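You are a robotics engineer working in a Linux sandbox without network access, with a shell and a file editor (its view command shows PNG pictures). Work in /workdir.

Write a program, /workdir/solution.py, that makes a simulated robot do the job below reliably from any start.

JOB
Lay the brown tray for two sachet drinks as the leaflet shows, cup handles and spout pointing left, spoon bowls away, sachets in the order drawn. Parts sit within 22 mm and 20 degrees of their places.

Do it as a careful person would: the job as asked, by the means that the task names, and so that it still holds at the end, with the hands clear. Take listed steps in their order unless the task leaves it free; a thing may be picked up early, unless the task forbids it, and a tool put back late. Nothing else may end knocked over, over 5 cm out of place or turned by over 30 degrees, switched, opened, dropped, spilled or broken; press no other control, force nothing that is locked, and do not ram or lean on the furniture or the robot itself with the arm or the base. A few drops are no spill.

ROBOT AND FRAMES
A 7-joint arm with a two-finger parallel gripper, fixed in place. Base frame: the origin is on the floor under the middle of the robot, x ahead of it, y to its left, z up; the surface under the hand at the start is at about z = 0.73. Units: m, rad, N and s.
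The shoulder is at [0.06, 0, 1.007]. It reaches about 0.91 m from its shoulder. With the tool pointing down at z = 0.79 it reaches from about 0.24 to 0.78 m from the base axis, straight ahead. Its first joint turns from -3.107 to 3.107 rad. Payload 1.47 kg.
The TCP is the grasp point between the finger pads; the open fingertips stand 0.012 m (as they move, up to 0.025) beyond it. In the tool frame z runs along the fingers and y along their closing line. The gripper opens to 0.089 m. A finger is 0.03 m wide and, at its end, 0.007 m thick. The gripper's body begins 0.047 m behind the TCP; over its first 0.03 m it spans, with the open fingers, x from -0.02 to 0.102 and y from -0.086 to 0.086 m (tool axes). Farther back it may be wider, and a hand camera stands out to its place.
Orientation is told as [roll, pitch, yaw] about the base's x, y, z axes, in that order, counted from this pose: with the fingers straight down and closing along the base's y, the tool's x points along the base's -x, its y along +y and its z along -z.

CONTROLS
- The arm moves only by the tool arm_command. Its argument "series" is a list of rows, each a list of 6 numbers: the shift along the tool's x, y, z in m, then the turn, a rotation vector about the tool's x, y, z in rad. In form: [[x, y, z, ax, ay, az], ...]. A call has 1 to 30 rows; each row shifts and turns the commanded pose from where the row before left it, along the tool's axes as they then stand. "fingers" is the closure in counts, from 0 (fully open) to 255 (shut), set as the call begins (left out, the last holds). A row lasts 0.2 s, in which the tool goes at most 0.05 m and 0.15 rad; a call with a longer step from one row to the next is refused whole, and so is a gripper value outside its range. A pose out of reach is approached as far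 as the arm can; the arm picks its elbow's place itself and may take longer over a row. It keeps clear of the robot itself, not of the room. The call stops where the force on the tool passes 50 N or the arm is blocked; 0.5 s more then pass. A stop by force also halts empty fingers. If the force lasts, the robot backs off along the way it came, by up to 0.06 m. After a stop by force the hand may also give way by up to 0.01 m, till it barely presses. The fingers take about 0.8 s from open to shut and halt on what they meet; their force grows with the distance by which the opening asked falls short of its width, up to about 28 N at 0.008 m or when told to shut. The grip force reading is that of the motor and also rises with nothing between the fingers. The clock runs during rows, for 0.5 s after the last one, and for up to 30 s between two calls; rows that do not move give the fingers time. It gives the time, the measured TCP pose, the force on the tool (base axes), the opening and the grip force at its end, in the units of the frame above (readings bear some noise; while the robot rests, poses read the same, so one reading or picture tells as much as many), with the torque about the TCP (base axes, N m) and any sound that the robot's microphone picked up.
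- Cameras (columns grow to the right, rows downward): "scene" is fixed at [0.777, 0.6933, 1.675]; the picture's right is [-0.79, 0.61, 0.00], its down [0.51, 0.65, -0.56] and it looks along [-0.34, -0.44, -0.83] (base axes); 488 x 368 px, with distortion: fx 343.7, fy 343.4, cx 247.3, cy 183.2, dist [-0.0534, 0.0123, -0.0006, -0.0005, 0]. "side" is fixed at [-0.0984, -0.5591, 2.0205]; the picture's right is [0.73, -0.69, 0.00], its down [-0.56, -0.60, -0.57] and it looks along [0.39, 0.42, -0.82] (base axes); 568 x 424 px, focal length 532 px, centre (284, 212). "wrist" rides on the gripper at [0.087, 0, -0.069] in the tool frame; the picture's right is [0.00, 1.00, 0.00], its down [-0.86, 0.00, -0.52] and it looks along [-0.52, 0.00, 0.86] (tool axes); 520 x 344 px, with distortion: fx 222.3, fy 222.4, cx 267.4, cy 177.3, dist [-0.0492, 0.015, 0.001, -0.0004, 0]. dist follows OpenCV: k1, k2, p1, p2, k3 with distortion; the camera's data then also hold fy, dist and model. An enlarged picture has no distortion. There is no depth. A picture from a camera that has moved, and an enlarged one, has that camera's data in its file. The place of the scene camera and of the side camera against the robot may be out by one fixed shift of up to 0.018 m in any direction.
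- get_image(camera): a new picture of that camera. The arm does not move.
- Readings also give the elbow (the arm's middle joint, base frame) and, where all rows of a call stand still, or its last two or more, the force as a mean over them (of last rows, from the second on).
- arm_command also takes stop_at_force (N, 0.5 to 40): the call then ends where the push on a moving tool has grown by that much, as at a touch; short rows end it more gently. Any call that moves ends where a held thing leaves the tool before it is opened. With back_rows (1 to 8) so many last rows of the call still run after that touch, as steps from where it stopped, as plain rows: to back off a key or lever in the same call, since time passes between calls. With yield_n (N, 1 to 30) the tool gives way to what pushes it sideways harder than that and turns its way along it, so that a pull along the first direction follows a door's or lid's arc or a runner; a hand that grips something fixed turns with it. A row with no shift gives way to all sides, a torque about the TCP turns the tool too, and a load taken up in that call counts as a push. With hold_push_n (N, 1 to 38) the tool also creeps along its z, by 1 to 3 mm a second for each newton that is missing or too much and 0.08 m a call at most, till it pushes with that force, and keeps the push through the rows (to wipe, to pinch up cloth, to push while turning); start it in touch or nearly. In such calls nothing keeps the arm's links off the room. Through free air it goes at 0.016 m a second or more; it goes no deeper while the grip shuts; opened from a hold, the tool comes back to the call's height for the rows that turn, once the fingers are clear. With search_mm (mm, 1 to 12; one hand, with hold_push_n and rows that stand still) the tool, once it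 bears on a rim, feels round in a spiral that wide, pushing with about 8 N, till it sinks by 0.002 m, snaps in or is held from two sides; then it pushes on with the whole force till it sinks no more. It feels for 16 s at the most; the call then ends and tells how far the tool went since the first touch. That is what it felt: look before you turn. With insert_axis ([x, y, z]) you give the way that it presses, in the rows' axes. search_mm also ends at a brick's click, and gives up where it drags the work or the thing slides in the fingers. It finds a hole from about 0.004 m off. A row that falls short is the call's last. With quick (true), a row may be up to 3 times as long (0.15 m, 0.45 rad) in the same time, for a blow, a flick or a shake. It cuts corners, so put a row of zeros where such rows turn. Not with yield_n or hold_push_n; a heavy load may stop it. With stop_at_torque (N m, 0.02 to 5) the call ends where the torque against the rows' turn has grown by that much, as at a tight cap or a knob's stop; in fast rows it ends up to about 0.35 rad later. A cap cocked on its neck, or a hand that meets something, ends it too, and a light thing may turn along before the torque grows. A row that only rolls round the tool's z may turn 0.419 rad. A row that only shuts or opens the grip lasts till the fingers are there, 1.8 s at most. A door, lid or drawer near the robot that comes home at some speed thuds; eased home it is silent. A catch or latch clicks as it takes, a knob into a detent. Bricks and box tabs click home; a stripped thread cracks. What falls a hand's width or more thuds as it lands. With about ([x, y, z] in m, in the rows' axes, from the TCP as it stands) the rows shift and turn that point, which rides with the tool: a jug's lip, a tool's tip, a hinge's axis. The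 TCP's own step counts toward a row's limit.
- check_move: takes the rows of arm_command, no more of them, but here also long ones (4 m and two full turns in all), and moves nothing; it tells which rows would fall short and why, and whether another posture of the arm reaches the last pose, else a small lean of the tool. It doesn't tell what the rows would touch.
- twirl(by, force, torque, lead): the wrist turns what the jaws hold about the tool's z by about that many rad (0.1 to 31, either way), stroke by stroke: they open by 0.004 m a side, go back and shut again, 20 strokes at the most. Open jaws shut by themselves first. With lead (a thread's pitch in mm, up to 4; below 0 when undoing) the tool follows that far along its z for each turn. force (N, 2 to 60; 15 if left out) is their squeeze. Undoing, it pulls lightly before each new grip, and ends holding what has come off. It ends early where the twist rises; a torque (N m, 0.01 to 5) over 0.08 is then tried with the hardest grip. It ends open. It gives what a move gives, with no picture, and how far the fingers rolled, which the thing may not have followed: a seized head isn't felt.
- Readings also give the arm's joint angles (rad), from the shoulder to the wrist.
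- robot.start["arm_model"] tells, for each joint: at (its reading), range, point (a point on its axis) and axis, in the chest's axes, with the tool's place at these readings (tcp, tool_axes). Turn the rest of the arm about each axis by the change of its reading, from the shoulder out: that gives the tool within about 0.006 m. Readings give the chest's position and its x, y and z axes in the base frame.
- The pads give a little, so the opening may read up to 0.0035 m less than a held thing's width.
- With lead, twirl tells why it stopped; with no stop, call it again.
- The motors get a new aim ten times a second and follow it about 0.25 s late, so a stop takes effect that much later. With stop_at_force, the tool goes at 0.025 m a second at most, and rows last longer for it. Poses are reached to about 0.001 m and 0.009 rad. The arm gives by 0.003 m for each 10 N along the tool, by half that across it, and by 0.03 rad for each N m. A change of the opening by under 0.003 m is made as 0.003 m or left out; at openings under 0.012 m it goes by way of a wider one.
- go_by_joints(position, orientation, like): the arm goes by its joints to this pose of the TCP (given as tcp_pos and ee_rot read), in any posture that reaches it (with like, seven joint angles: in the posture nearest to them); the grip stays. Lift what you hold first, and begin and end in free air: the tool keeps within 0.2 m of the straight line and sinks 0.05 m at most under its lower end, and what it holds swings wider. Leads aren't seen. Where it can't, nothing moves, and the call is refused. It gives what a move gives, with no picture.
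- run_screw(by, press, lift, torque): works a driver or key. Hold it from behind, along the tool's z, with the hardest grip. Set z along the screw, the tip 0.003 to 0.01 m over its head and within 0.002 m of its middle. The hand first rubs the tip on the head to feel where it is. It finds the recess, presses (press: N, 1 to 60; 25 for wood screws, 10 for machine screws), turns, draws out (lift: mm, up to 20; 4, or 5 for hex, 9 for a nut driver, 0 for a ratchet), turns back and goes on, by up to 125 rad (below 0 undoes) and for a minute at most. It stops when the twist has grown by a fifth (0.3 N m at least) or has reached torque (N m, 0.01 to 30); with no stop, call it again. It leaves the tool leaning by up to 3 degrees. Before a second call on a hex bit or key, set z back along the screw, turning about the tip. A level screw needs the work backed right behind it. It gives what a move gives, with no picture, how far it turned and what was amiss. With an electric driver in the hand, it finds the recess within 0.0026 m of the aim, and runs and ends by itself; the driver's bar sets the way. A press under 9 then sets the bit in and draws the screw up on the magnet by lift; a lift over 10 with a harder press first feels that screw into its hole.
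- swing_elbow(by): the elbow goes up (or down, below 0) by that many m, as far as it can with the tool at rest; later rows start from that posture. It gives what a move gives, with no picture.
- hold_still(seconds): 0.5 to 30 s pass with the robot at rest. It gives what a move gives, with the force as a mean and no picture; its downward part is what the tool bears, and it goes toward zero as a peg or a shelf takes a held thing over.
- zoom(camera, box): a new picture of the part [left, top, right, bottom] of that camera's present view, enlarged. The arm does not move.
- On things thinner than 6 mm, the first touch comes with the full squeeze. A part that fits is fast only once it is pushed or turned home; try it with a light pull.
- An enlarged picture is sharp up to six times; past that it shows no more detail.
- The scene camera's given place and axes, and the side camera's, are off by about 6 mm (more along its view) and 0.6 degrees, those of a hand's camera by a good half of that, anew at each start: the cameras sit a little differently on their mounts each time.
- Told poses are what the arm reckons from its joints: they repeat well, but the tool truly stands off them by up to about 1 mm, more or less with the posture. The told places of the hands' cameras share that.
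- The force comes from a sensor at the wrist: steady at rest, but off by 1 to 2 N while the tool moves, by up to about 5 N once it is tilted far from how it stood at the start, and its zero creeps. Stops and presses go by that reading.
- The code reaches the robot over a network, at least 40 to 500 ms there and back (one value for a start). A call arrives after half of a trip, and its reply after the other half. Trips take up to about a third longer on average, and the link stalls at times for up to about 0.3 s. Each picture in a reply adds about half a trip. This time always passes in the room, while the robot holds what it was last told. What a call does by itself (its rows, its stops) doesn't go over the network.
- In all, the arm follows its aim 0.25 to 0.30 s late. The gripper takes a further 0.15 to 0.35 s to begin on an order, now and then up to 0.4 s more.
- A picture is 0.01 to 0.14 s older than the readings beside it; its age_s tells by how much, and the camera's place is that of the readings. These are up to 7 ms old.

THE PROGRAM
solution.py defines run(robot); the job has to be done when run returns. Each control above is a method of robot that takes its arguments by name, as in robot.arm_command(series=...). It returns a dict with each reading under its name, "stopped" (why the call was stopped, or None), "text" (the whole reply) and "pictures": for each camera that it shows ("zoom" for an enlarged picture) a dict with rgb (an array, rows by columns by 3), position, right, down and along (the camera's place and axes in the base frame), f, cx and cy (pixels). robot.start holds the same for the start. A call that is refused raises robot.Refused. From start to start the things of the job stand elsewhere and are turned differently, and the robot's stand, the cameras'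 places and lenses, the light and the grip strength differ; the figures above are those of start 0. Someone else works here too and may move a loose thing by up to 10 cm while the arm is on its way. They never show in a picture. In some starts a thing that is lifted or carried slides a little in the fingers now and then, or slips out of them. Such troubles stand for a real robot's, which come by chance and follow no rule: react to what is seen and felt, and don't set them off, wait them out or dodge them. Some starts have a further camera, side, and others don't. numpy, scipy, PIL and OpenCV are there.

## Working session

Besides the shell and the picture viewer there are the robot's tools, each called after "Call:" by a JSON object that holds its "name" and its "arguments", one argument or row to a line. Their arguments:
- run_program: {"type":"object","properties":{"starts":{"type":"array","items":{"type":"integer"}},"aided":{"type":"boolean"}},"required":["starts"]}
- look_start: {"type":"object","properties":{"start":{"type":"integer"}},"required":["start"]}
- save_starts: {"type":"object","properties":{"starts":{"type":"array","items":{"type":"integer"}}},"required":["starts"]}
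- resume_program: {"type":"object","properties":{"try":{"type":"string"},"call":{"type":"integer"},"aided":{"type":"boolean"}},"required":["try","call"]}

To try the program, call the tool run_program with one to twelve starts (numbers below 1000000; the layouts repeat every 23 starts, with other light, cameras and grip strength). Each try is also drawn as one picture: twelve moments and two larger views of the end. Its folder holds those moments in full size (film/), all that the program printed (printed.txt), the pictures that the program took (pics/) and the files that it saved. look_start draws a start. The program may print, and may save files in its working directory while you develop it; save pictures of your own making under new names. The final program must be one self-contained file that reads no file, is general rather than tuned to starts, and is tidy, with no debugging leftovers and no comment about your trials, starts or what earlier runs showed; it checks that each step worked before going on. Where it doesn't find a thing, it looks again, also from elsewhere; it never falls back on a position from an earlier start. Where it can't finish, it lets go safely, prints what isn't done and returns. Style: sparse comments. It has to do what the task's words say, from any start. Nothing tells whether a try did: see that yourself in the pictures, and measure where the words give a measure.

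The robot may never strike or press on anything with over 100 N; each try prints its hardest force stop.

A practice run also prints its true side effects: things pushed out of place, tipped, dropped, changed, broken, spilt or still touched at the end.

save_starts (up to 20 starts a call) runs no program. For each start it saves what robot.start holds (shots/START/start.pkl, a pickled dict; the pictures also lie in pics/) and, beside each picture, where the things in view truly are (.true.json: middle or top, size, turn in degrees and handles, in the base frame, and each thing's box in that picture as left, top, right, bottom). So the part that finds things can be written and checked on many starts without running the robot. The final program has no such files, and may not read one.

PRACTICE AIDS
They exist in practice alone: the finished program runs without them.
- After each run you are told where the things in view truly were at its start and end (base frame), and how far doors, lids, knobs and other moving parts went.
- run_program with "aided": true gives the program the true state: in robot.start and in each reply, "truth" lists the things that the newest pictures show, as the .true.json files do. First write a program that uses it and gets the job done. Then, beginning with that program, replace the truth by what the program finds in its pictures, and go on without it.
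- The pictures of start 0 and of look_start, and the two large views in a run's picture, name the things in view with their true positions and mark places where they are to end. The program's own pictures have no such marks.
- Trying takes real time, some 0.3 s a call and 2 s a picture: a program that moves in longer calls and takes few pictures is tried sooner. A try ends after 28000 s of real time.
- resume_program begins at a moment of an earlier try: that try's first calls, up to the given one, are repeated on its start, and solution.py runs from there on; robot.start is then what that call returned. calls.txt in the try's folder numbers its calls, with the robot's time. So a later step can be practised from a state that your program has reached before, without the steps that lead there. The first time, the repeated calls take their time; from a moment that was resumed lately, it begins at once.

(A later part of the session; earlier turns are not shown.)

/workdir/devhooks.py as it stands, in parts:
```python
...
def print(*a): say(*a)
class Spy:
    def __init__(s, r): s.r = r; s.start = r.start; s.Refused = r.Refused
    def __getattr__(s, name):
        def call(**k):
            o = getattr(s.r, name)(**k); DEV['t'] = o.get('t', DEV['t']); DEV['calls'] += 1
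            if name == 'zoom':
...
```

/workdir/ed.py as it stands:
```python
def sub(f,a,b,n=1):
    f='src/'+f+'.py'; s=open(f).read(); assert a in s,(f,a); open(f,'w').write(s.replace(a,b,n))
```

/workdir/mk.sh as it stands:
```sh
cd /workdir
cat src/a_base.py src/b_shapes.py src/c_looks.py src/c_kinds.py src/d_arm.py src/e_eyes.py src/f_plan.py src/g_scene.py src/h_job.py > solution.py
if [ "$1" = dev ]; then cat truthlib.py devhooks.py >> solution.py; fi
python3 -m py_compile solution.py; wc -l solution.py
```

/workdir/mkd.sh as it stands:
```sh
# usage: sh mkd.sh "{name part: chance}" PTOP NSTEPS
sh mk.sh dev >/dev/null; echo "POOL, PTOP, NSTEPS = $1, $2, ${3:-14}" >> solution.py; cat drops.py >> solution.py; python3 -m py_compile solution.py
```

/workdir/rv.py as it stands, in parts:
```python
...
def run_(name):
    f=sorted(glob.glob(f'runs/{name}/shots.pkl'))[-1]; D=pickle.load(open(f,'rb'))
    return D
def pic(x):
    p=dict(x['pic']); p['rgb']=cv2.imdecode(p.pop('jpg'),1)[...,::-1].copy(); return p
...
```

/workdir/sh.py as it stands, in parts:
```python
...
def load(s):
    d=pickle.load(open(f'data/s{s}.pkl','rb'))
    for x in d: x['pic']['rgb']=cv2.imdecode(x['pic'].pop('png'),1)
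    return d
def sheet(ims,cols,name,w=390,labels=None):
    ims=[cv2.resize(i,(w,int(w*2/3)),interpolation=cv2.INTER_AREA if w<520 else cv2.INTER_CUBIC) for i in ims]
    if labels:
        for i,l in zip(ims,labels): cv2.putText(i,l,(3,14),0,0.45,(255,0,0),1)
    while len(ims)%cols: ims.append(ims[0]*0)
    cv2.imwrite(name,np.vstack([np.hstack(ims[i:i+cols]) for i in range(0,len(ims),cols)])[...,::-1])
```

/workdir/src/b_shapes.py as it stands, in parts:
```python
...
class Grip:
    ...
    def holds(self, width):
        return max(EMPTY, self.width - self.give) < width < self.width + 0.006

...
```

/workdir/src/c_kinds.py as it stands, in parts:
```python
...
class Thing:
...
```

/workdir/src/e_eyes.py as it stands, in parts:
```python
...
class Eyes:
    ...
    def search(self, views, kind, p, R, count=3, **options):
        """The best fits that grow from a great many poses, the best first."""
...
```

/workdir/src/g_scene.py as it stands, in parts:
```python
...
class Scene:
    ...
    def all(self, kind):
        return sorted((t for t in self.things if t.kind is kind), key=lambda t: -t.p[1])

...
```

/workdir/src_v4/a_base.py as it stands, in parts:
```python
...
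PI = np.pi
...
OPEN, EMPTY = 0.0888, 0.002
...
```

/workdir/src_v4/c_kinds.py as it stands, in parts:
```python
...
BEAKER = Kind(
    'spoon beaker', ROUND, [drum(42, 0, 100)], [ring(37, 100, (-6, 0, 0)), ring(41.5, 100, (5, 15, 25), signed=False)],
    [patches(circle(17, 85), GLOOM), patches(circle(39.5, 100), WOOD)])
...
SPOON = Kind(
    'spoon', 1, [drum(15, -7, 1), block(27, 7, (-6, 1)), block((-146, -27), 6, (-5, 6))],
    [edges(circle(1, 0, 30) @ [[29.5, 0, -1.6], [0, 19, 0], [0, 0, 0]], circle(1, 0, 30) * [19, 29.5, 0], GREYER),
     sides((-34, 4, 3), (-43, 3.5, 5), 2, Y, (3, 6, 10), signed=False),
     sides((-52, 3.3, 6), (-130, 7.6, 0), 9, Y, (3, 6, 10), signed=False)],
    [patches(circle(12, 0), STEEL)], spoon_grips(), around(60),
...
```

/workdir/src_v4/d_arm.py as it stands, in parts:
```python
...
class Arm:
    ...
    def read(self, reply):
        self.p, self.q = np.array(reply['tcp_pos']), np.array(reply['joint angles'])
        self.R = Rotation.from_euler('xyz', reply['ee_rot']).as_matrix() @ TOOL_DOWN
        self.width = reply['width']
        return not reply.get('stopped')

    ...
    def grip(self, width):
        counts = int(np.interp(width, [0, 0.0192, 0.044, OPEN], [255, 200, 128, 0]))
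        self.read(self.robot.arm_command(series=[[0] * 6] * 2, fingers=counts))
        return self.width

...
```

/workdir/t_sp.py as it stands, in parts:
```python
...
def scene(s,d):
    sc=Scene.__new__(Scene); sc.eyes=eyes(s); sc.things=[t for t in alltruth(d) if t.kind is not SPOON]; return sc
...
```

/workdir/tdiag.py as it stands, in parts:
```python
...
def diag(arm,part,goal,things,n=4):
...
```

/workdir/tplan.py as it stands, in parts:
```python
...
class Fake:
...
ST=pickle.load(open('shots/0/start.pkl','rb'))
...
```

```bash
cd /workdir; cat > /tmp/e2.py <<'EOF'
from ed import sub
sub('b_shapes', '''        return max(EMPTY, self.width - self.give) < width < self.width + 0.006
''', '''        return width > max(EMPTY, self.width - self.give)
''')
sub('h_job', "elif not grip.holds(arm.grip(0)):", "elif not grip.holds(arm.grip(0)) or arm.width > grip.width + 0.006:")
sub('h_job', '''        """Where a part can be put for a better grip: a spoon back in the beaker, anything on the roomiest bare spot."""''',
 '''        """Where a part can be put for a better grip: on the roomiest bare spot, or, to turn a spoon over, in the beaker."""''')
sub('h_job', '''        if kind is SPOON:
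            beaker = self.scene.all(BEAKER)[0]
            for roll, yaw in itertools.product((0, PI), (PI, PI / 2, -PI / 2)):''', '''        if kind is SPOON and part.R[2, 2] < 0:
            beaker = self.scene.all(BEAKER)[0]
            for roll, yaw in itertools.product((0, PI), (PI, PI / 2, -PI / 2)):''')
sub('h_job', "[0.08, 0.08, 0.153]", "[0.12, 0.12, 0.195]")
EOF
python3 /tmp/e2.py; OMP_NUM_THREADS=1 python3 tplan.py 5 45 54 10 15 23; python3 - <<'EOF'
import pickle,numpy as np
C=pickle.load(open('/workdir/data/cases.pkl','rb'))
for k,c in enumerate(C):
    t=c['truth'] or {}
    print(k,c['run'][-13:],c['f']['things'][c['f']['me']][0],t.get('tilt'),np.round(t.get('centre',[0]),3), end=' | ' if k%2==0 else '\n')
EOF
```

```text
  -> 5 spoon NO WAY cpu 1
  -> 45 spoon stop tilt 6 cost 8.0 open 21 h 21 cpu 1
  -> 54 spoon final tilt 48 cost 0.0 open 50 h 10 cpu 0
  -> 10 spoon final tilt 12 cost 0.0 open 50 h 24 cpu 0
  -> 15 spoon final tilt 4 cost 0.0 open 50 h 26 cpu 0
  -> 23 spoon final tilt 13 cost 0.0 open 50 h 23 cpu 0
0 021_start300 saucer None [0] | 1 021_start305 rack None [0]
2 021_start305 pot None [0] | 3 021_start309 sugar lid None [0]
4 022_start400 spoon 49 [0.489 0.512 0.809] | 5 022_start400 spoon 176 [ 0.363 -0.125  0.742]
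6 022_start400 pot 86 [0.346 0.164 0.778] | 7 022_start400 cup 0 [0.438 0.396 0.76 ]
8 022_start400 sugar lid 0 [ 0.318 -0.466  0.743] | 9 022_start400 sugar lid 0 [ 0.454 -0.252  0.744]
10 022_start401 spoon 34 [0.444 0.458 0.824] | 11 022_start401 pot 13 [0.438 0.163 0.806]
12 022_start401 cup 0 [0.521 0.277 0.76 ] | 13 022_start401 sugar lid 0 [ 0.616 -0.43   0.743]
14 022_start401 pot lid 0 [0.318 0.397 0.743] | 15 022_start402 spoon 49 [0.529 0.401 0.809]
16 022_start402 pot 12 [0.428 0.102 0.791] | 17 022_start402 cup 0 [0.585 0.315 0.76 ]
18 022_start402 sugar lid 0 [ 0.326 -0.559  0.743] | 19 022_start403 spoon 40 [0.492 0.417 0.821]
20 022_start403 pot 90 [0.852 0.395 0.765] | 21 022_start403 cup 0 [0.485 0.353 0.76 ]
22 022_start403 sugar lid 0 [ 0.512 -0.527  0.743] | 23 022_start404 spoon 33 [0.516 0.506 0.825]
24 022_start404 pot 63 [0.66  0.117 0.78 ] | 25 022_start404 cup 0 [0.559 0.364 0.76 ]
26 022_start404 sugar lid 0 [ 0.333 -0.468  0.743] | 27 022_start405 spoon 51 [0.546 0.415 0.81 ]
28 022_start405 pot 9 [0.438 0.135 0.79 ] | 29 022_start405 sugar lid 0 [ 0.42  -0.538  0.743]
30 022_start406 spoon 52 [0.584 0.418 0.81 ] | 31 022_start406 pot 28 [0.494 0.18  0.791]
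32 022_start406 cup 0 [0.551 0.257 0.76 ] | 33 022_start406 sugar lid 0 [ 0.423 -0.54   0.743]
34 022_start406 pot lid 0 [0.455 0.584 0.743] | 35 022_start407 spoon 49 [0.516 0.382 0.809]
36 022_start407 pot 0 [0.613 0.058 0.776] | 37 022_start407 cup 0 [0.567 0.21  0.76 ]
38 022_start407 sugar lid 0 [ 0.38  -0.554  0.743] | 39 022_start407 pot lid 0 [0.331 0.394 0.744]
40 022_start408 spoon 50 [0.534 0.532 0.81 ] | 41 022_start408 pot 51 [0.676 0.177 0.783]
42 022_start408 cup 11 [0.562 0.354 0.763] | 43 022_start408 sugar lid 0 [ 0.399 -0.434  0.743]
44 022_start409 spoon 46 [0.528 0.556 0.815] | 45 022_start409 spoon 176 [ 0.422 -0.1    0.742]
46 022_start409 pot 90 [0.388 0.418 0.765] | 47 022_start409 cup 0 [0.566 0.437 0.76 ]
48 022_start409 sugar lid 0 [ 0.378 -0.384  0.743] | 49 022_start410 spoon 38 [0.453 0.267 0.821]
50 022_start410 pot 59 [ 0.626 -0.08   0.781] | 51 022_start410 cup 0 [0.477 0.124 0.76 ]
52 022_start410 sugar lid 0 [ 0.303 -0.661  0.743] | 53 022_start411 spoon 49 [0.486 0.498 0.809]
54 022_start411 spoon 7 [ 0.378 -0.133  0.742] | 55 022_start411 pot 71 [0.636 0.155 0.778]
56 022_start411 cup 0 [0.486 0.322 0.76 ] | 57 022_start411 sugar lid 0 [ 0.366 -0.48   0.743]
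58 023_start412 orange sachet 21 [ 0.672 -0.391  0.801] | 59 023_start413 orange sachet 90 [ 0.459 -0.177  0.74 ]
60 023_start413 lemon sachet 90 [ 0.515 -0.332  0.735] | 61 023_start413 berry sachet 86 [ 0.436 -0.067  0.745]
62 023_start414 orange sachet 90 [ 0.575 -0.268  0.735] | 63 023_start414 lemon sachet 84 [ 0.508 -0.158  0.752]
64 023_start414 berry sachet 51 [ 0.412 -0.032  0.81 ] | 65 023_start415 orange sachet 58 [0.495 0.054 0.757]
66 023_start416 orange sachet 66 [0.434 0.041 0.753] | 67 023_start416 lemon sachet 77 [ 0.503 -0.183  0.741]
68 023_start416 berry sachet 90 [ 0.65  -0.306  0.735] | 69 023_start417 orange sachet 90 [ 0.614 -0.251  0.758]
70 023_start417 lemon sachet 90 [0.538 0.034 0.743] | 
```

```bash
cd /workdir; for g in 0 1 3; do G=$g OMP_NUM_THREADS=1 python3 tdiag.py 5; done 2>&1 | cut -c1-200
```

```text
5 spoon [ 0.41 -0.16  0.74]
  rate n 108 reach 30 24 finite 0
      97 z [-0.7   0.44 -0.56] True floor 12 {'saucer': 0, 'spoon': 4}
      88 z [-0.06  0.09 -0.99] True floor 11 {'saucer': -2, 'spoon': 4}
      95 z [-0.55  0.36 -0.76] True floor 12 {'saucer': -3, 'spoon': 4}
      107 z [-0.7   0.44 -0.56] True floor 13 {'saucer': -5, 'spoon': 4}
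plan False
5 spoon [ 0.41 -0.16  0.74]
  rate n 108 reach 30 24 finite 0
      97 z [-0.7   0.44 -0.56] True floor 12 {'saucer': 0, 'spoon': 4}
      88 z [-0.06  0.09 -0.99] True floor 11 {'saucer': -2, 'spoon': 4}
      95 z [-0.55  0.36 -0.76] True floor 12 {'saucer': -3, 'spoon': 4}
      107 z [-0.7   0.44 -0.56] True floor 13 {'saucer': -5, 'spoon': 4}
plan False
5 spoon [ 0.41 -0.16  0.74]
  rate n 108 reach 30 24 finite 0
      97 z [-0.7   0.44 -0.56] True floor 12 {'saucer': 0, 'spoon': 4}
      88 z [-0.06  0.09 -0.99] True floor 11 {'saucer': -2, 'spoon': 4}
      95 z [-0.55  0.36 -0.76] True floor 12 {'saucer': -3, 'spoon': 4}
      107 z [-0.7   0.44 -0.56] True floor 13 {'saucer': -5, 'spoon': 4}
plan False
```

```bash
cd /workdir; sh mkd.sh "{}" 0 2; cat lg.sh; grep -n "^21[2-6] " runs/026_start422/calls.txt; grep -n "^13[2-6] " runs/026_start425/calls.txt
```

```text
# usage: lg.sh run pattern
grep -h -E "$2" runs/$1/log.txt | sed -e 's/  */ /g' -e 's/\[ /[/g' | cut -c1-${3:-170}
212:212 342.2 s arm_command
213:213 343.4 s go_by_joints
214:214 343.5 s zoom
215:215 345.9 s go_by_joints
216:216 346.0 s zoom
132:132 210.0 s arm_command
133:133 211.8 s go_by_joints
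134:134 211.9 s zoom
135:135 213.3 s go_by_joints
136:136 213.5 s zoom
```

Call:
{"name": "resume_program", "arguments": {
  "try": "026_start422",
  "call": 214,
  "aided": true
}}

```text
start 422: the program crashed; ended at 344 s after 0 calls; force stops 0; side effects: none; picture: runs/029_start422/film.png
truly, at the start (base frame, m): serving tray middle [0.47, -0.01, 0.74], turned -90.0 degrees; saucer middle [0.315, 0.378, 0.739], turned -114.0 degrees; cup middle [0.521, 0.298, 0.76], turned -27.0 degrees; spoon middle [0.584, 0.434, 0.809], turned -149.0 degrees; saucer middle [0.35, -0.35, 0.739], turned -84.0 degrees; cup middle [0.529, -0.314, 0.76], turned 25.0 degrees; spoon middle [0.583, 0.455, 0.809], turned 148.0 degrees; sachet rack middle [0.533, -0.475, 0.746], turned -6.0 degrees; orange sachet middle [0.696, -0.325, 0.775], turned -90.0 degrees; lemon sachet middle [0.632, -0.325, 0.775], turned -90.0 degrees; berry sachet middle [0.664, -0.325, 0.775], turned -90.0 degrees; hot water pot middle [0.723, 0.38, 0.776], turned -80.0 degrees; pot lid middle [0.365, 0.547, 0.743], turned -134.0 degrees; sugar bowl middle [0.747, -0.455, 0.757], turned -35.0 degrees; sugar lid middle [0.438, -0.559, 0.743], turned 19.0 degrees; leaflet middle [0.77, -0.033, 0.863], turned -96.0 degrees
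truly, at the end (base frame, m): serving tray middle [0.47, -0.01, 0.74], turned -90.0 degrees; saucer middle [0.315, 0.378, 0.739], turned -113.0 degrees; cup middle [0.521, 0.298, 0.76], turned -27.0 degrees; spoon middle [0.425, -0.19, 0.742], turned 4.0 degrees; saucer middle [0.35, -0.35, 0.739], turned -84.0 degrees; cup middle [0.529, -0.314, 0.76], turned 25.0 degrees; spoon middle [0.574, 0.195, 0.752], turned -20.0 degrees; sachet rack middle [0.533, -0.475, 0.746], turned -6.0 degrees; orange sachet middle [0.696, -0.325, 0.775], turned -90.0 degrees; lemon sachet middle [0.632, -0.325, 0.775], turned -90.0 degrees; berry sachet middle [0.664, -0.325, 0.775], turned -90.0 degrees; hot water pot middle [0.723, 0.38, 0.776], turned -80.0 degrees; pot lid middle [0.365, 0.547, 0.743], turned -134.0 degrees; sugar bowl middle [0.747, -0.455, 0.757], turned -35.0 degrees; sugar lid middle [0.438, -0.559, 0.743], turned 19.0 degrees; leaflet middle [0.77, -0.033, 0.863], turned -96.0 degrees
truly, parts that move: light switch rocker turns from -7 (shut) to 7 (open) degrees: 7 at the start, 7 to 7 on the way, 7 at the end
t 0 calls 0 pics 0 cpu 0 real 0
Traceback (most recent call last):
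  File "solution.py", line 1287, in run
    try: _run(Spy(robot))
         ~~~~^^^^^^^^^^^^
  File "solution.py", line 1190, in run
    job = Job(robot)
  File "solution.py", line 1282, in init
    def init(self, robot): _init(self, robot); DEV['job'] = self
                           ~~~~~^^^^^^^^^^^^^
  File "solution.py", line 1032, in __init__
    self.scene = Scene(robot, self.arm)
                 ~~~~~^^^^^^^^^^^^^^^^^
  File "solution.py", line 804, in __init__
    self.lens = View(robot.start['pictures']['wrist'])
                     ~~~~~~~~~~~~~~~~~~~~~~~^^^^^^^^^
KeyError: 'wrist'
```

Call:
{"name": "resume_program", "arguments": {
  "try": "026_start425",
  "call": 134,
  "aided": true
}}

```text
start 425: the program crashed; ended at 212 s after 0 calls; force stops 0; side effects: none; picture: runs/030_start425/film.png
truly, at the start (base frame, m): serving tray middle [0.47, -0.06, 0.74], turned -90.0 degrees; saucer middle [0.338, 0.295, 0.739], turned -86.0 degrees; cup middle [0.571, 0.282, 0.76], turned -2.0 degrees; spoon middle [0.529, 0.402, 0.809], turned -177.0 degrees; saucer middle [0.339, -0.412, 0.739], turned -5.0 degrees; cup middle [0.488, -0.374, 0.76], turned 96.0 degrees; spoon middle [0.538, 0.421, 0.809], turned 120.0 degrees; sachet rack middle [0.491, -0.547, 0.746], turned 117.0 degrees; orange sachet middle [0.696, -0.375, 0.775], turned -90.0 degrees; lemon sachet middle [0.632, -0.375, 0.775], turned -90.0 degrees; berry sachet middle [0.664, -0.375, 0.775], turned -90.0 degrees; hot water pot middle [0.704, 0.315, 0.776], turned -75.0 degrees; pot lid middle [0.385, 0.494, 0.743], turned -88.0 degrees; sugar bowl middle [0.677, -0.51, 0.757], turned 6.0 degrees; sugar lid middle [0.326, -0.561, 0.743], turned 56.0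 degrees
truly, at the end (base frame, m): serving tray middle [0.47, -0.06, 0.74], turned -90.0 degrees; saucer middle [0.338, 0.295, 0.739], turned -86.0 degrees; cup middle [0.571, 0.282, 0.76], turned -2.0 degrees; spoon middle [0.41, -0.154, 0.742], turned 46.0 degrees; saucer middle [0.339, -0.412, 0.739], turned -5.0 degrees; cup middle [0.488, -0.374, 0.76], turned 96.0 degrees; spoon middle [0.537, 0.42, 0.809], turned 120.0 degrees; sachet rack middle [0.491, -0.547, 0.746], turned 117.0 degrees; orange sachet middle [0.696, -0.375, 0.775], turned -90.0 degrees; lemon sachet middle [0.632, -0.375, 0.775], turned -90.0 degrees; berry sachet middle [0.664, -0.375, 0.775], turned -90.0 degrees; hot water pot middle [0.704, 0.315, 0.776], turned -75.0 degrees; pot lid middle [0.385, 0.494, 0.743], turned -88.0 degrees; sugar bowl middle [0.677, -0.51, 0.757], turned 6.0 degrees; sugar lid middle [0.326, -0.561, 0.743], turned 56.0 degrees; leaflet middle [0.771, -0.061, 0.863], turned -78.0 degrees
truly, parts that move: light switch rocker turns from -7 (shut) to 7 (open) degrees: 7 at the start, 7 to 7 on the way, 7 at the end
t 0 calls 0 pics 0 cpu 0 real 0
Traceback (most recent call last):
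  File "solution.py", line 1287, in run
    try: _run(Spy(robot))
         ~~~~^^^^^^^^^^^^
  File "solution.py", line 1190, in run
    job = Job(robot)
  File "solution.py", line 1282, in init
    def init(self, robot): _init(self, robot); DEV['job'] = self
                           ~~~~~^^^^^^^^^^^^^
  File "solution.py", line 1032, in __init__
    self.scene = Scene(robot, self.arm)
                 ~~~~~^^^^^^^^^^^^^^^^^
  File "solution.py", line 804, in __init__
    self.lens = View(robot.start['pictures']['wrist'])
                     ~~~~~~~~~~~~~~~~~~~~~~~^^^^^^^^^
KeyError: 'wrist'
```

```bash
cd /workdir; python3 - <<'EOF'
s=open('devhooks.py').read()
s=s.replace("    def __init__(s, r): s.r = r; s.start = r.start; s.Refused = r.Refused\n","    def __init__(s, r):\n        s.r = r; s.start = dict(r.start); s.Refused = r.Refused\n        if 'wrist' not in s.start.get('pictures', {}): s.start['pictures'] = r.get_image(camera='wrist')['pictures']\n")
open('devhooks.py','w').write(s)
EOF
sh mkd.sh "{}" 0 2
```

```text
(no output)
```

Call:
{"name": "resume_program", "arguments": {
  "try": "026_start422",
  "call": 214,
  "aided": true
}}

```text
start 422: the program ran to its end; ended at 643 s after 180 calls; force stops 0; side effects: none; picture: runs/031_start422/film.png
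truly, at the start (base frame, m): serving tray middle [0.47, -0.01, 0.74], turned -90.0 degrees; saucer middle [0.315, 0.378, 0.739], turned -114.0 degrees; cup middle [0.521, 0.298, 0.76], turned -27.0 degrees; spoon middle [0.584, 0.434, 0.809], turned -149.0 degrees; saucer middle [0.35, -0.35, 0.739], turned -84.0 degrees; cup middle [0.529, -0.314, 0.76], turned 25.0 degrees; spoon middle [0.583, 0.455, 0.809], turned 148.0 degrees; sachet rack middle [0.533, -0.475, 0.746], turned -6.0 degrees; orange sachet middle [0.696, -0.325, 0.775], turned -90.0 degrees; lemon sachet middle [0.632, -0.325, 0.775], turned -90.0 degrees; berry sachet middle [0.664, -0.325, 0.775], turned -90.0 degrees; hot water pot middle [0.723, 0.38, 0.776], turned -80.0 degrees; pot lid middle [0.365, 0.547, 0.743], turned -134.0 degrees; sugar bowl middle [0.747, -0.455, 0.757], turned -35.0 degrees; sugar lid middle [0.438, -0.559, 0.743], turned 19.0 degrees; leaflet middle [0.77, -0.033, 0.863], turned -96.0 degrees
truly, at the end (base frame, m): serving tray middle [0.47, -0.01, 0.74], turned -90.0 degrees; saucer middle [0.315, 0.378, 0.739], turned -113.0 degrees; cup middle [0.521, 0.298, 0.76], turned -27.0 degrees; spoon middle [0.425, -0.19, 0.742], turned 4.0 degrees; saucer middle [0.35, -0.35, 0.739], turned -84.0 degrees; cup middle [0.529, -0.314, 0.76], turned 25.0 degrees; spoon middle [0.574, 0.195, 0.752], turned -20.0 degrees; sachet rack middle [0.533, -0.475, 0.746], turned -6.0 degrees; orange sachet middle [0.696, -0.325, 0.775], turned -90.0 degrees; lemon sachet middle [0.632, -0.325, 0.775], turned -90.0 degrees; berry sachet middle [0.664, -0.325, 0.775], turned -90.0 degrees; hot water pot middle [0.723, 0.38, 0.776], turned -80.0 degrees; pot lid middle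 [0.365, 0.547, 0.743], turned -134.0 degrees; sugar bowl middle [0.747, -0.455, 0.757], turned -35.0 degrees; sugar lid middle [0.438, -0.559, 0.743], turned 19.0 degrees; leaflet middle [0.77, -0.033, 0.863], turned -96.0 degrees
truly, parts that move: light switch rocker turns from -7 (shut) to 7 (open) degrees: 7 at the start, 7 to 7 on the way, 7 at the end
left spoon: no way to move it
left spoon: no way to move it
left spoon: no way to move it
Not finished: not laid: left spoon
t 643 calls 179 pics 89 cpu 103 real 179
```

Call:
{"name": "resume_program", "arguments": {
  "try": "026_start425",
  "call": 134,
  "aided": true
}}

```text
start 425: the program ran to its end; ended at 635 s after 228 calls; force stops 0; side effects: none; picture: runs/032_start425/film.png
truly, at the start (base frame, m): serving tray middle [0.47, -0.06, 0.74], turned -90.0 degrees; saucer middle [0.338, 0.295, 0.739], turned -86.0 degrees; cup middle [0.571, 0.282, 0.76], turned -2.0 degrees; spoon middle [0.529, 0.402, 0.809], turned -177.0 degrees; saucer middle [0.339, -0.412, 0.739], turned -5.0 degrees; cup middle [0.488, -0.374, 0.76], turned 96.0 degrees; spoon middle [0.538, 0.421, 0.809], turned 120.0 degrees; sachet rack middle [0.491, -0.547, 0.746], turned 117.0 degrees; orange sachet middle [0.696, -0.375, 0.775], turned -90.0 degrees; lemon sachet middle [0.632, -0.375, 0.775], turned -90.0 degrees; berry sachet middle [0.664, -0.375, 0.775], turned -90.0 degrees; hot water pot middle [0.704, 0.315, 0.776], turned -75.0 degrees; pot lid middle [0.385, 0.494, 0.743], turned -88.0 degrees; sugar bowl middle [0.677, -0.51, 0.757], turned 6.0 degrees; sugar lid middle [0.326, -0.561, 0.743], turned 56.0 degrees
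truly, at the end (base frame, m): serving tray middle [0.47, -0.06, 0.74], turned -90.0 degrees; saucer middle [0.338, 0.295, 0.739], turned -86.0 degrees; cup middle [0.571, 0.282, 0.76], turned -2.0 degrees; spoon middle [0.428, -0.024, 0.742], turned 0.0 degrees; saucer middle [0.339, -0.412, 0.739], turned -5.0 degrees; cup middle [0.488, -0.374, 0.76], turned 96.0 degrees; spoon middle [0.428, -0.235, 0.742], turned 0.0 degrees; sachet rack middle [0.491, -0.547, 0.746], turned 117.0 degrees; orange sachet middle [0.696, -0.375, 0.775], turned -90.0 degrees; lemon sachet middle [0.632, -0.375, 0.775], turned -90.0 degrees; berry sachet middle [0.664, -0.375, 0.775], turned -90.0 degrees; hot water pot middle [0.704, 0.315, 0.776], turned -75.0 degrees; pot lid middle [0.385, 0.494, 0.743], turned -88.0 degrees; sugar bowl middle [0.677, -0.51, 0.757], turned 6.0 degrees; sugar lid middle [0.326, -0.561, 0.743], turned 56.0 degrees; leaflet middle [0.771, -0.061, 0.863], turned -78.0 degrees
truly, parts that move: light switch rocker turns from -7 (shut) to 7 (open) degrees: 7 at the start, 7 to 7 on the way, 7 at the end
   stop left spoon [  7.8 429.3 109. ] yaw -175 tilt 54 False
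The tray is laid.
t 635 calls 227 pics 94 cpu 88 real 203
```

```bash
cd /workdir; cat > pdiag.py <<'EOF'
exec(open('tdiag.py').read().split("if __name__=='__main__':\n  for k")[0])
D=run_(sys.argv[1]); arm=Arm(Fake(ST))
for k in map(int,sys.argv[2:]):
    pl=D['plans'][k]; things=[Thing(KINDS[n],p,R) for n,p,R in pl['things']]; part=things[pl['me']]; arm.q=pl['q']
    goal=Thing(part.kind,*pl['goal'],fallen=bool(os.environ.get('F')))
    print(k,part.kind.name,part.p,part.R[:,0],part.R[:,2],'goal',goal.p,goal.R[:,0],goal.R[:,2]); diag(arm,part,goal,things)
EOF
sh lg.sh 031_start422 "spoon" | tail -8; F=1 OMP_NUM_THREADS=1 python3 pdiag.py 031_start422 1 4 2>&1 | cut -c1-180
```

```text
 614 #155 LAY left spoon
 623 #163 fit[80] spoon 0.61 at [627.6 175.2 750.3] moved [-0.4 0.3 -0.2] yaw -20 tilt 10 err [0.1 -0.3 0.3] yaw 0 truetilt 180 cpu 0.2
 623 #163 left spoon: no way to move it
 623 #163 LAY left spoon
 633 #171 fit[84] spoon 0.62 at [627.7 175.1 750.6] moved [0.1 -0. 0.3] yaw -19 tilt 10 err [0.2 -0.4 0.6] yaw 1 truetilt 180 cpu 0.2
 633 #171 left spoon: no way to move it
 643 #179 fit[88] spoon 0.73 at [483.9 -186. 744. ] moved [-1.3 0. -1.2] yaw 5 tilt 4 err [2.1 0. -1.7] yaw 1 truetilt 7 cpu 0.2
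 643 #179 Not finished: not laid: left spoon
1 spoon [0.63 0.17 0.75] [ 0.93 -0.33  0.15] [-0.11  0.12  0.99] goal [ 0.47 -0.04  0.74] [-0.02 -1.    0.05] [0.   0.05 1.  ]
  rate n 108 reach 36 32 finite 0
      61 z [-0.18 -0.17 -0.97] True floor 12 {'tray': 0}
      63 z [-0.22 -0.28 -0.93] True floor 9 {'tray': 0}
      85 z [-0.21  0.   -0.98] True floor 7 {'tray': -1, 'spoon': 4}
      84 z [-0.21  0.   -0.98] True floor 7 {'tray': -1, 'spoon': 4}
plan False
4 spoon [0.63 0.17 0.75] [ 0.93 -0.33  0.15] [-0.11  0.12  0.99] goal [0.47 0.03 0.74] [0.02 1.   0.  ] [ 0. -0. -1.]
  rate n 108 reach 36 32 finite 0
      61 z [-0.18 -0.17 -0.97] True floor 12 {'tray': 0}
      63 z [-0.22 -0.28 -0.93] True floor 9 {'tray': 0}
      85 z [-0.21  0.   -0.98] True floor 7 {'tray': -1, 'spoon': 4}
      84 z [-0.21  0.   -0.98] True floor 7 {'tray': -1, 'spoon': 4}
plan False
```

```bash
cd /workdir; python3 - <<'EOF'
import glob,re
for d in sorted(glob.glob('runs/01[89]*')+glob.glob('runs/02[0-6]*')):
    try: L=open(d+'/log.txt').read().split('\n')
    except: continue
    seen=False; tag=''; dropped=set(); placed=set()
    for l in L:
        if ' LAY ' in l: seen=True; tag=l.split('LAY ')[1]
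        if 'DROP' in l or 'slipped' in l: dropped.add(tag)
        if 'has been moved' in l: print(d[5:],l[:70])
        m=re.search(r'fit\[\d+\] (.*?) (\d\.\d\d) at \[(.*?)\] moved \[(.*?)\]',l)
        if m and seen and float(m[2])>0.35:
            v=[float(x) for x in m[4].split()]; n=(v[0]**2+v[1]**2)**.5
            if n>18 and not any(m[1] in t for t in dropped): print(d[5:],l[:10],'|',tag,'|',m[1],m[2],m[3],'mv',m[4])
EOF
```

```text
018_start102  695 #430 pot lid: it has been moved
018_start102  704 #438  | pot lid | pot lid 0.56 239.1 422.  730.  mv -42.1 -80.8   0. 
018_start5  486 #290  | rack | rack 0.59  465.7 -466.5  730.  mv  5.1 80.2  0. 
019_start200  284 #137 right saucer: it has been moved
019_start203  214 #121  | left saucer | saucer 0.77 378.2 378.8 731.  mv 74.7 53.2  1. 
019_start203  786 #392 pot lid: it has been moved
019_start204  459 #223 rack: it has been moved
019_start204  471 #231  | rack | rack 0.72  480.1 -375.2  730.  mv -51.4  51.6   0. 
019_start205  225 #112 left saucer: it has been moved
019_start205  237 #120  | left saucer | saucer 0.74 400.2 319.2 732.3 mv 41.7 47.2  2.3
019_start207  441 #249 pot: it has been moved
019_start207  449 #257  | pot | pot 0.39 811.  333.6 729.6 mv 95.1  1.5 -0.4
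019_start209  530 #271 sugar bowl: it has been moved
019_start210  628 #364 sugar lid: it has been moved
019_start210  636 #372  | sugar lid | sugar lid 0.64  387.8 -534.7  730.  mv -38.6  32.6   0. 
019_start211  450 #225 rack: it has been moved
019_start211  459 #233  | rack | rack 0.65  546.9 -477.4  730.  mv -12.2  55.5   0. 
021_start301  435 #255 pot: it has been moved
021_start301  443 #263  | pot | pot 0.50 620.  390.6 730.  mv -25.7 -94.7   0. 
021_start304  593 #354 sugar lid: it has been moved
021_start305  643 #401 sugar bowl: it has been moved
021_start305  653 #409  | sugar bowl | sugar bowl 0.36  762.2 -378.4  730.  mv  73.4 -50.1   0. 
021_start310  543 #304 left cup: it has been moved
021_start310  552 #312  | left cup | cup 0.65 478.2 273.1 730.  mv -79.7  -8.6   0. 
021_start311  684 #387  | right cup | cup 0.68  470.7 -341.   730.  mv -46.9 -22.4   0. 
022_start401  254 #150 right saucer: it has been moved
022_start401  262 #158  | right saucer | saucer 0.69  326. -387.  730. mv  31.  -28.7   0. 
022_start401  535 #314 pot: it has been moved
022_start403  639 #402 left cup: it has been moved
022_start404  242 #152  | right saucer | saucer 0.58  324.8 -369.   730.  mv -32. -70.   0.
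022_start407  499 #304 pot: it has been moved
022_start411  228 #121 left saucer: it has been moved
023_start413  220 #128  | right saucer | tray 0.40 416.9 -76.1 730.  mv  -3.8 -68.1   0. 
023_start413  444 #260  | rack | rack 0.62  408.1 -431.3  730.  mv  1.8 55.4  0. 
023_start413  656 #378  | right cup | cup 0.75  469.  -338.3  730.  mv   2.2 -18.2   0. 
023_start414  592 #314  | left cup | cup 0.74 572.9 321.7 730.  mv  43.8 -29.3   0. 
023_start416  597 #350 sugar lid: it has been moved
026_start420  777 #440  | pot lid | pot lid 0.61 346.2 608.5 730.  mv 37.6 38.   0. 
026_start421  396 #239 left saucer: it has been moved
026_start421  404 #247  | left saucer | saucer 0.74 326.8 405.3 730.  mv 37.7 46.1  0. 
026_start421  701 #398 pot: it has been moved
026_start421 2427 #1256 pot: it has been moved
026_start421 2978 #1475 pot: it has been moved
026_start422  457 #281 right saucer: it has been moved
026_start423 3734 #1582 | berry sachet | rack 0.41 510.7 155.3 735.  mv   1.1 -29.1   0. 
026_start424  477 #273 right saucer: it has been moved
026_start425 1220 #542 pot: it has been moved
026_start425 1523 #676 pot: it has been moved
```

```bash
cd /workdir; sh lg.sh 023_start413 "tray|LAY|end|saucer:" | head -24; sh lg.sh 026_start423 "rack|LAY" | tail -12
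```

```text
 178 #106 LAY left saucer
 184 #110 fit[54] tray 0.78 at [420.7 -8.1 730. ] moved [0. 0. 0.] yaw 0 tilt 0 err [0.7 1.9 0. ] yaw 0 truetilt 0 cpu 0.2
 216 #124 left saucer: it slipped out of the fingers
 216 #124 LAY right saucer
 220 #128 fit[59] tray 0.40 at [416.9 -76.1 730. ] moved [-3.8 -68.1 0. ] yaw 5 tilt 0 err [1.9 -1.1 0. ] yaw -0 truetilt 0 cpu 0.2
 224 #132 fit[61] tray 0.63 at [416.8 -75.3 730. ] moved [-0. 0.8 0. ] yaw 5 tilt 0 err [1.8 -0.3 0. ] yaw -0 truetilt 0 cpu 0.2
 274 #157 end right saucer [-9. 5.9 0. ] yaw -5 tilt 0 True
 274 #157 LAY right spoon
 278 #161 fit[70] tray 0.72 at [415.9 -73.2 730. ] moved [-0.9 2.2 0. ] yaw 5 tilt 0 err [-0.1 0.8 0. ] yaw -0 truetilt 0 cpu 0.2
 292 #173 LAY right spoon
 298 #177 fit[78] tray 0.58 at [416.4 -74. 730. ] moved [-0.5 1.4 0. ] yaw 5 tilt 0 err [0.4 0. 0. ] yaw -0 truetilt 0 cpu 0.2
 312 #189 LAY right spoon
 317 #193 fit[86] tray 0.59 at [416.3 -74.6 730. ] moved [-0.5 0.7 0. ] yaw 5 tilt 0 err [0.3 -0.6 0. ] yaw -0 truetilt 0 cpu 0.2
 331 #205 LAY left spoon
 338 #209 fit[94] tray 0.58 at [415.5 -73.7 730. ] moved [-1.4 1.7 0. ] yaw 5 tilt 0 err [-0.5 0.3 0. ] yaw -0 truetilt 0 cpu 0.2
 407 #240 end left spoon [-2.4 0.2 -1.3] yaw 2 tilt 3 True
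 407 #240 LAY rack
 412 #244 fit[104] tray 0.49 at [416.2 -74.7 730. ] moved [-0.6 0.6 0. ] yaw 5 tilt 0 err [0.2 -0.7 0. ] yaw -0 truetilt 0 cpu 0.3
 433 #252 LAY rack
 438 #256 fit[108] tray 0.71 at [415.5 -73.2 730. ] moved [-1.4 2.2 0. ] yaw 5 tilt 0 err [-0.5 0.8 0. ] yaw -0 truetilt 0 cpu 0.2
 485 #280 end rack [0.3 1.1 0. ] yaw 0 tilt 0 True
 485 #280 LAY pot
 491 #284 fit[117] tray 0.57 at [415.4 -74.6 730. ] moved [-1.4 0.7 0. ] yaw 5 tilt 0 err [-0.6 -0.6 0. ] yaw 0 truetilt 0 cpu 0.2
 526 #304 end pot [0.2 0.1 0. ] yaw -0 tilt 0 True
3730 #1578 LAY berry sachet
3734 #1582 fit[600] rack 0.41 at [510.7 155.3 735. ] moved [1.1 -29.1 0. ] yaw 3 tilt 0 err [1.7 -28.7 0. ] yaw -0 truetilt 0 cpu 0.8
3762 #1592 LAY rack
3772 #1600 fit[606] rack 0.47 at [511.5 155.2 735. ] moved [0.7 -0.1 0. ] yaw 2 tilt 0 err [2.5 -28.8 0. ] yaw -1 truetilt 0 cpu 0.9
3772 #1600 rack: no way to move it
3772 #1600 LAY rack
3784 #1608 fit[610] rack 0.46 at [511.6 155.2 735. ] moved [0.1 -0. 0. ] yaw 2 tilt 0 err [2.6 -28.8 0. ] yaw -1 truetilt 0 cpu 0.9
3784 #1608 rack: no way to move it
3784 #1608 LAY rack
3796 #1616 fit[614] rack 0.46 at [511.2 155.6 735. ] moved [-0.4 0.3 0. ] yaw 2 tilt 0 err [2.2 -28.4 0. ] yaw -1 truetilt 0 cpu 0.9
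3796 #1616 rack: no way to move it
3851 #1656 Not finished: not laid: right spoon, rack, orange sachet, lemon sachet, berry sachet
```

```bash
cd /workdir; sed -n '/#106 LAY/,/#157 LAY/p' runs/023_start413/log.txt | cut -c1-210; sed -n '114,126p' runs/023_start413/calls.txt; cat runs/023_start413/printed.txt | head -20
```

```text
 178 #106 LAY left saucer
 184 #110   fit[54] tray 0.78 at [420.7  -8.1 730. ] moved [0. 0. 0.] yaw 0 tilt 0 err [0.7 1.9 0. ] yaw 0 truetilt 0 cpu 0.2
 189 #114   fit[56] saucer 0.85 at [288.7 337.9 730. ] moved [-0.1  0.   0. ] yaw 0 tilt 0 err [-0.3  0.9  0. ] yaw 0 truetilt 0 cpu 0.1
 189 #114    plan[0] tilt 50 open 16 cost 0.0 skew 0.0 h 0.86 cpu 0.5
 205 #120    shut 8.4
 212 #122       stopped stopped in row 20: the held thing left the tool; the commanded pose is now the measured on w 0.0
 216 #124 left saucer: it slipped out of the fingers
 216 #124 LAY right saucer
 220 #128   fit[59] tray 0.40 at [416.9 -76.1 730. ] moved [ -3.8 -68.1   0. ] yaw 5 tilt 0 err [ 1.9 -1.1  0. ] yaw -0 truetilt 0 cpu 0.2
 224 #132   fit[61] tray 0.63 at [416.8 -75.3 730. ] moved [-0.   0.8  0. ] yaw 5 tilt 0 err [ 1.8 -0.3  0. ] yaw -0 truetilt 0 cpu 0.2
 229 #136   fit[63] saucer 0.69 at [ 298.6 -384.1  730. ] moved [  6.5 -51.9   0. ] yaw 0 tilt 0 err [-0.4 -0.1  0. ] yaw 0 truetilt 0 cpu 0.1
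 234 #140   fit[65] saucer 0.83 at [ 298.2 -384.3  730. ] moved [-0.3 -0.2  0. ] yaw 0 tilt 0 err [-0.8 -0.3  0. ] yaw 0 truetilt 0 cpu 0.2
 234 #140    plan[1] tilt 50 open 16 cost 0.0 skew 0.0 h 0.88 cpu 0.6
 249 #146    shut 8.0
 266 #151    set [-0.6  0.1  0.7] w 4.0
 274 #157   fit[68] saucer 0.89 at [ 356.3 -147.2  735. ] moved [-9.   5.9  0. ] yaw 0 tilt 0 err [-0.7 -0.2  0. ] yaw 0 truetilt 0 cpu 0.2
 274 #157    end right saucer [-9.   5.9  0. ] yaw -5 tilt 0 True
 274 #157 LAY right spoon
114 189.1 s zoom
115 192.0 s arm_command
116 194.9 s go_by_joints
117 199.3 s arm_command
118 203.4 s arm_command
119 203.6 s zoom
120 205.3 s arm_command
121 207.7 s arm_command
122 212.3 s arm_command
123 213.8 s arm_command
124 215.5 s arm_command
125 217.8 s go_by_joints
126 218.0 s zoom
left saucer: it slipped out of the fingers
right spoon: no way to move the spoon
right spoon: no way to move the spoon
right spoon: no way to move the spoon
rack: the fingers met something
sugar lid: it slipped out of the fingers
pot lid: it slipped out of the fingers
DROP[180] orange sachet 12 at [ 459. -177.  740.] off 97 tilt 90
DROP[187] lemon sachet 1 at [ 515. -332.  735.] off 55 tilt 90
DROP[194] berry sachet 15 at [436. -67. 745.] off 36 tilt 86
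Not finished: not laid: left saucer, right spoon, orange sachet, lemon sachet, berry sachet
t 936 calls 541 pics 197 cpu 80 real 451
```

View /workdir/runs/023_start413/film.png

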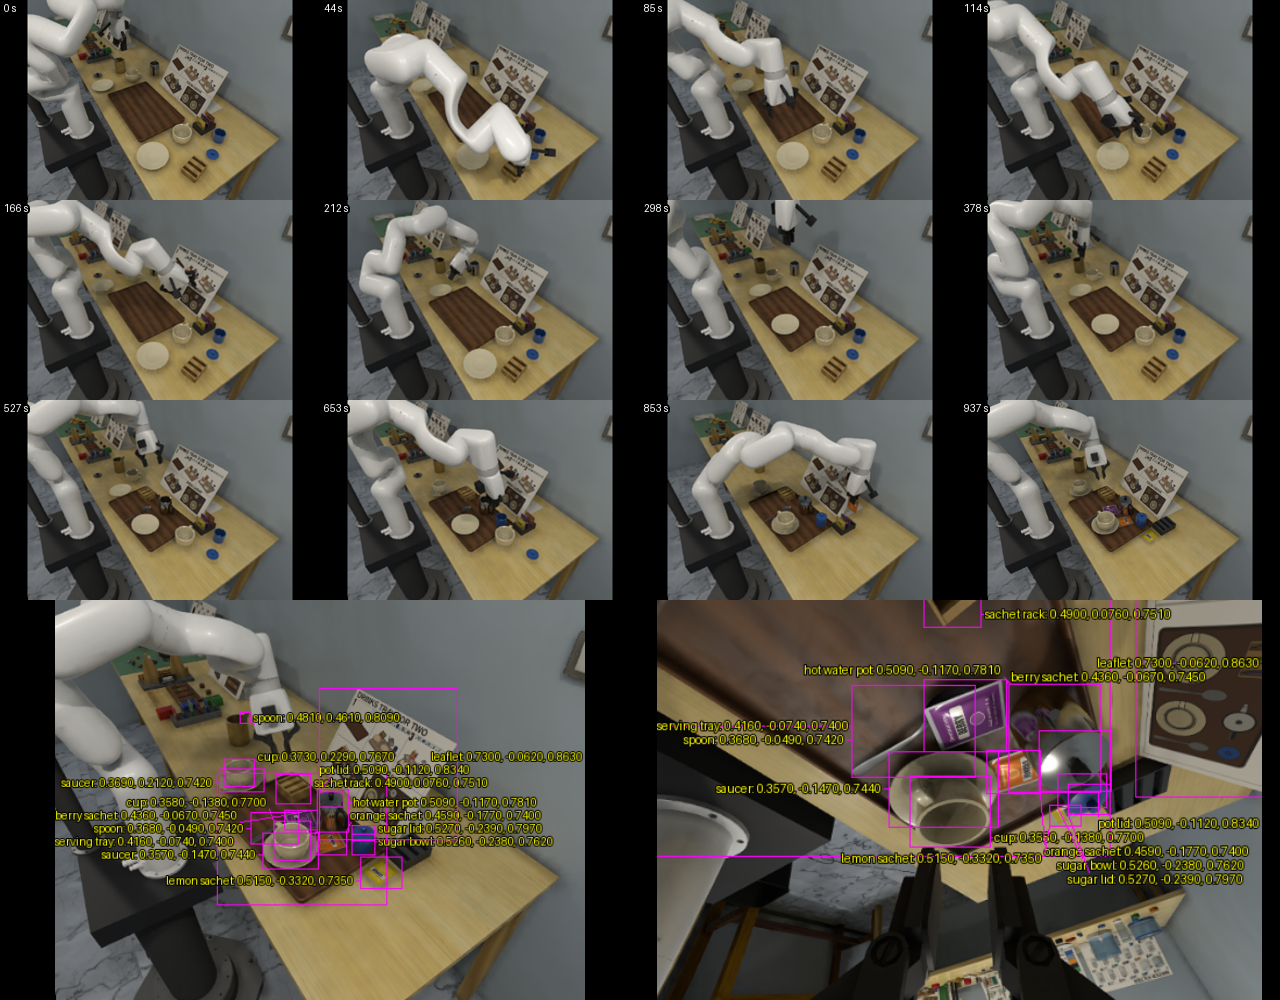

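```bash
cd /workdir; cat > /tmp/v.py <<'EOF'
exec(open('rv.py').read())
D=run_('023_start413')
for i in range(53,70):
    x=D['shots'][i]; print(i,x['call'],x['tag'],[(t['name'],np.round(t['centre'],3).tolist(),t.get('tilt'),t.get('yaw')) for t in x['truth'] if t['name'] in('saucer','serving tray') and 'centre' in t])
sheet([pic(D['shots'][i])['rgb'] for i in (57,58,59,60,61,68)],3,'pics/m1.png',420)
EOF
python3 /tmp/v.py; sh lg.sh 023_start413 "saucer" | sed -n 12,40p
```

```text
53 108 left saucer [('serving tray', [0.42, -0.01, 0.74], 0, -90.0), ('saucer', [0.289, 0.337, 0.739], 0, -70.0), ('saucer', [0.292, -0.332, 0.739], 0, 176.0)]
54 110 left saucer [('serving tray', [0.42, -0.01, 0.74], 0, -90.0), ('saucer', [0.289, 0.337, 0.739], 0, -70.0), ('saucer', [0.292, -0.332, 0.739], 0, 176.0)]
55 112 left saucer [('serving tray', [0.42, -0.01, 0.74], 0, -90.0), ('saucer', [0.289, 0.337, 0.739], 0, -70.0), ('saucer', [0.292, -0.332, 0.739], 0, 176.0)]
56 114 left saucer [('serving tray', [0.42, -0.01, 0.74], 0, -90.0), ('saucer', [0.289, 0.337, 0.739], 0, -70.0), ('saucer', [0.292, -0.332, 0.739], 0, 176.0)]
57 119 left saucer [('serving tray', [0.42, -0.01, 0.74], 0, -90.0), ('saucer', [0.289, 0.337, 0.739], 0, -70.0), ('saucer', [0.292, -0.332, 0.739], 0, 176.0)]
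58 126 right saucer [('serving tray', [0.415, -0.075, 0.74], 0, -85.0), ('saucer', [0.369, 0.211, 0.742], 5, 157.0), ('saucer', [0.299, -0.384, 0.739], 0, 177.0)]
59 128 right saucer [('serving tray', [0.415, -0.075, 0.74], 0, -85.0), ('saucer', [0.369, 0.211, 0.742], 5, 157.0), ('saucer', [0.299, -0.384, 0.739], 0, 177.0)]
60 130 right saucer [('serving tray', [0.415, -0.075, 0.74], 0, -85.0), ('saucer', [0.369, 0.211, 0.742], 5, 157.0), ('saucer', [0.299, -0.384, 0.739], 0, 177.0)]
61 132 right saucer [('serving tray', [0.415, -0.075, 0.74], 0, -85.0), ('saucer', [0.369, 0.211, 0.742], 5, 157.0), ('saucer', [0.299, -0.384, 0.739], 0, 177.0)]
62 134 right saucer [('serving tray', [0.415, -0.075, 0.74], 0, -85.0), ('saucer', [0.369, 0.211, 0.742], 5, 157.0), ('saucer', [0.299, -0.384, 0.739], 0, 177.0)]
63 136 right saucer [('serving tray', [0.415, -0.075, 0.74], 0, -85.0), ('saucer', [0.369, 0.211, 0.742], 5, 157.0), ('saucer', [0.299, -0.384, 0.739], 0, 177.0)]
64 138 right saucer [('serving tray', [0.415, -0.075, 0.74], 0, -85.0), ('saucer', [0.369, 0.211, 0.742], 5, 157.0), ('saucer', [0.299, -0.384, 0.739], 0, 177.0)]
65 140 right saucer [('serving tray', [0.415, -0.075, 0.74], 0, -85.0), ('saucer', [0.369, 0.211, 0.742], 5, 157.0), ('saucer', [0.299, -0.384, 0.739], 0, 177.0)]
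66 145 right saucer [('serving tray', [0.415, -0.075, 0.74], 0, -85.0), ('saucer', [0.369, 0.211, 0.742], 5, 157.0), ('saucer', [0.299, -0.384, 0.739], 0, 177.0)]
67 155 right saucer [('serving tray', [0.416, -0.074, 0.74], 0, -85.0), ('saucer', [0.369, 0.212, 0.742], 5, 157.0), ('saucer', [0.357, -0.147, 0.744], 0, -88.0)]
68 157 right saucer [('serving tray', [0.416, -0.074, 0.74], 0, -85.0), ('saucer', [0.369, 0.212, 0.742], 5, 157.0), ('saucer', [0.357, -0.147, 0.744], 0, -88.0)]
69 159 right spoon [('serving tray', [0.416, -0.074, 0.74], 0, -85.0), ('saucer', [0.369, 0.212, 0.742], 5, 157.0), ('saucer', [0.357, -0.147, 0.744], 0, -88.0)]
 584 #336 fit[133] saucer 0.09 at [343.1 60.9 730. ] moved [-1.2 2.9 0. ] yaw 5 tilt 0 err [-25.9 -151.1 5. ] yaw 0 truetilt 5 cpu 0.1
 607 #350 fit[140] saucer 0.66 at [369.3 211.6 730. ] moved [1.5 -0.3 0. ] yaw 0 tilt 0 err [0.3 -0.4 5. ] yaw 0 truetilt 5 cpu 0.2
 650 #374 fit[147] saucer 0.94 at [356.6 -147. 735. ] moved [0.2 0.2 0. ] yaw 0 tilt 0 err [-0.4 -0. 0. ] yaw 0 truetilt 0 cpu 0.2
 936 #541 Not finished: not laid: left saucer, right spoon, orange sachet, lemon sachet, berry sachet
```

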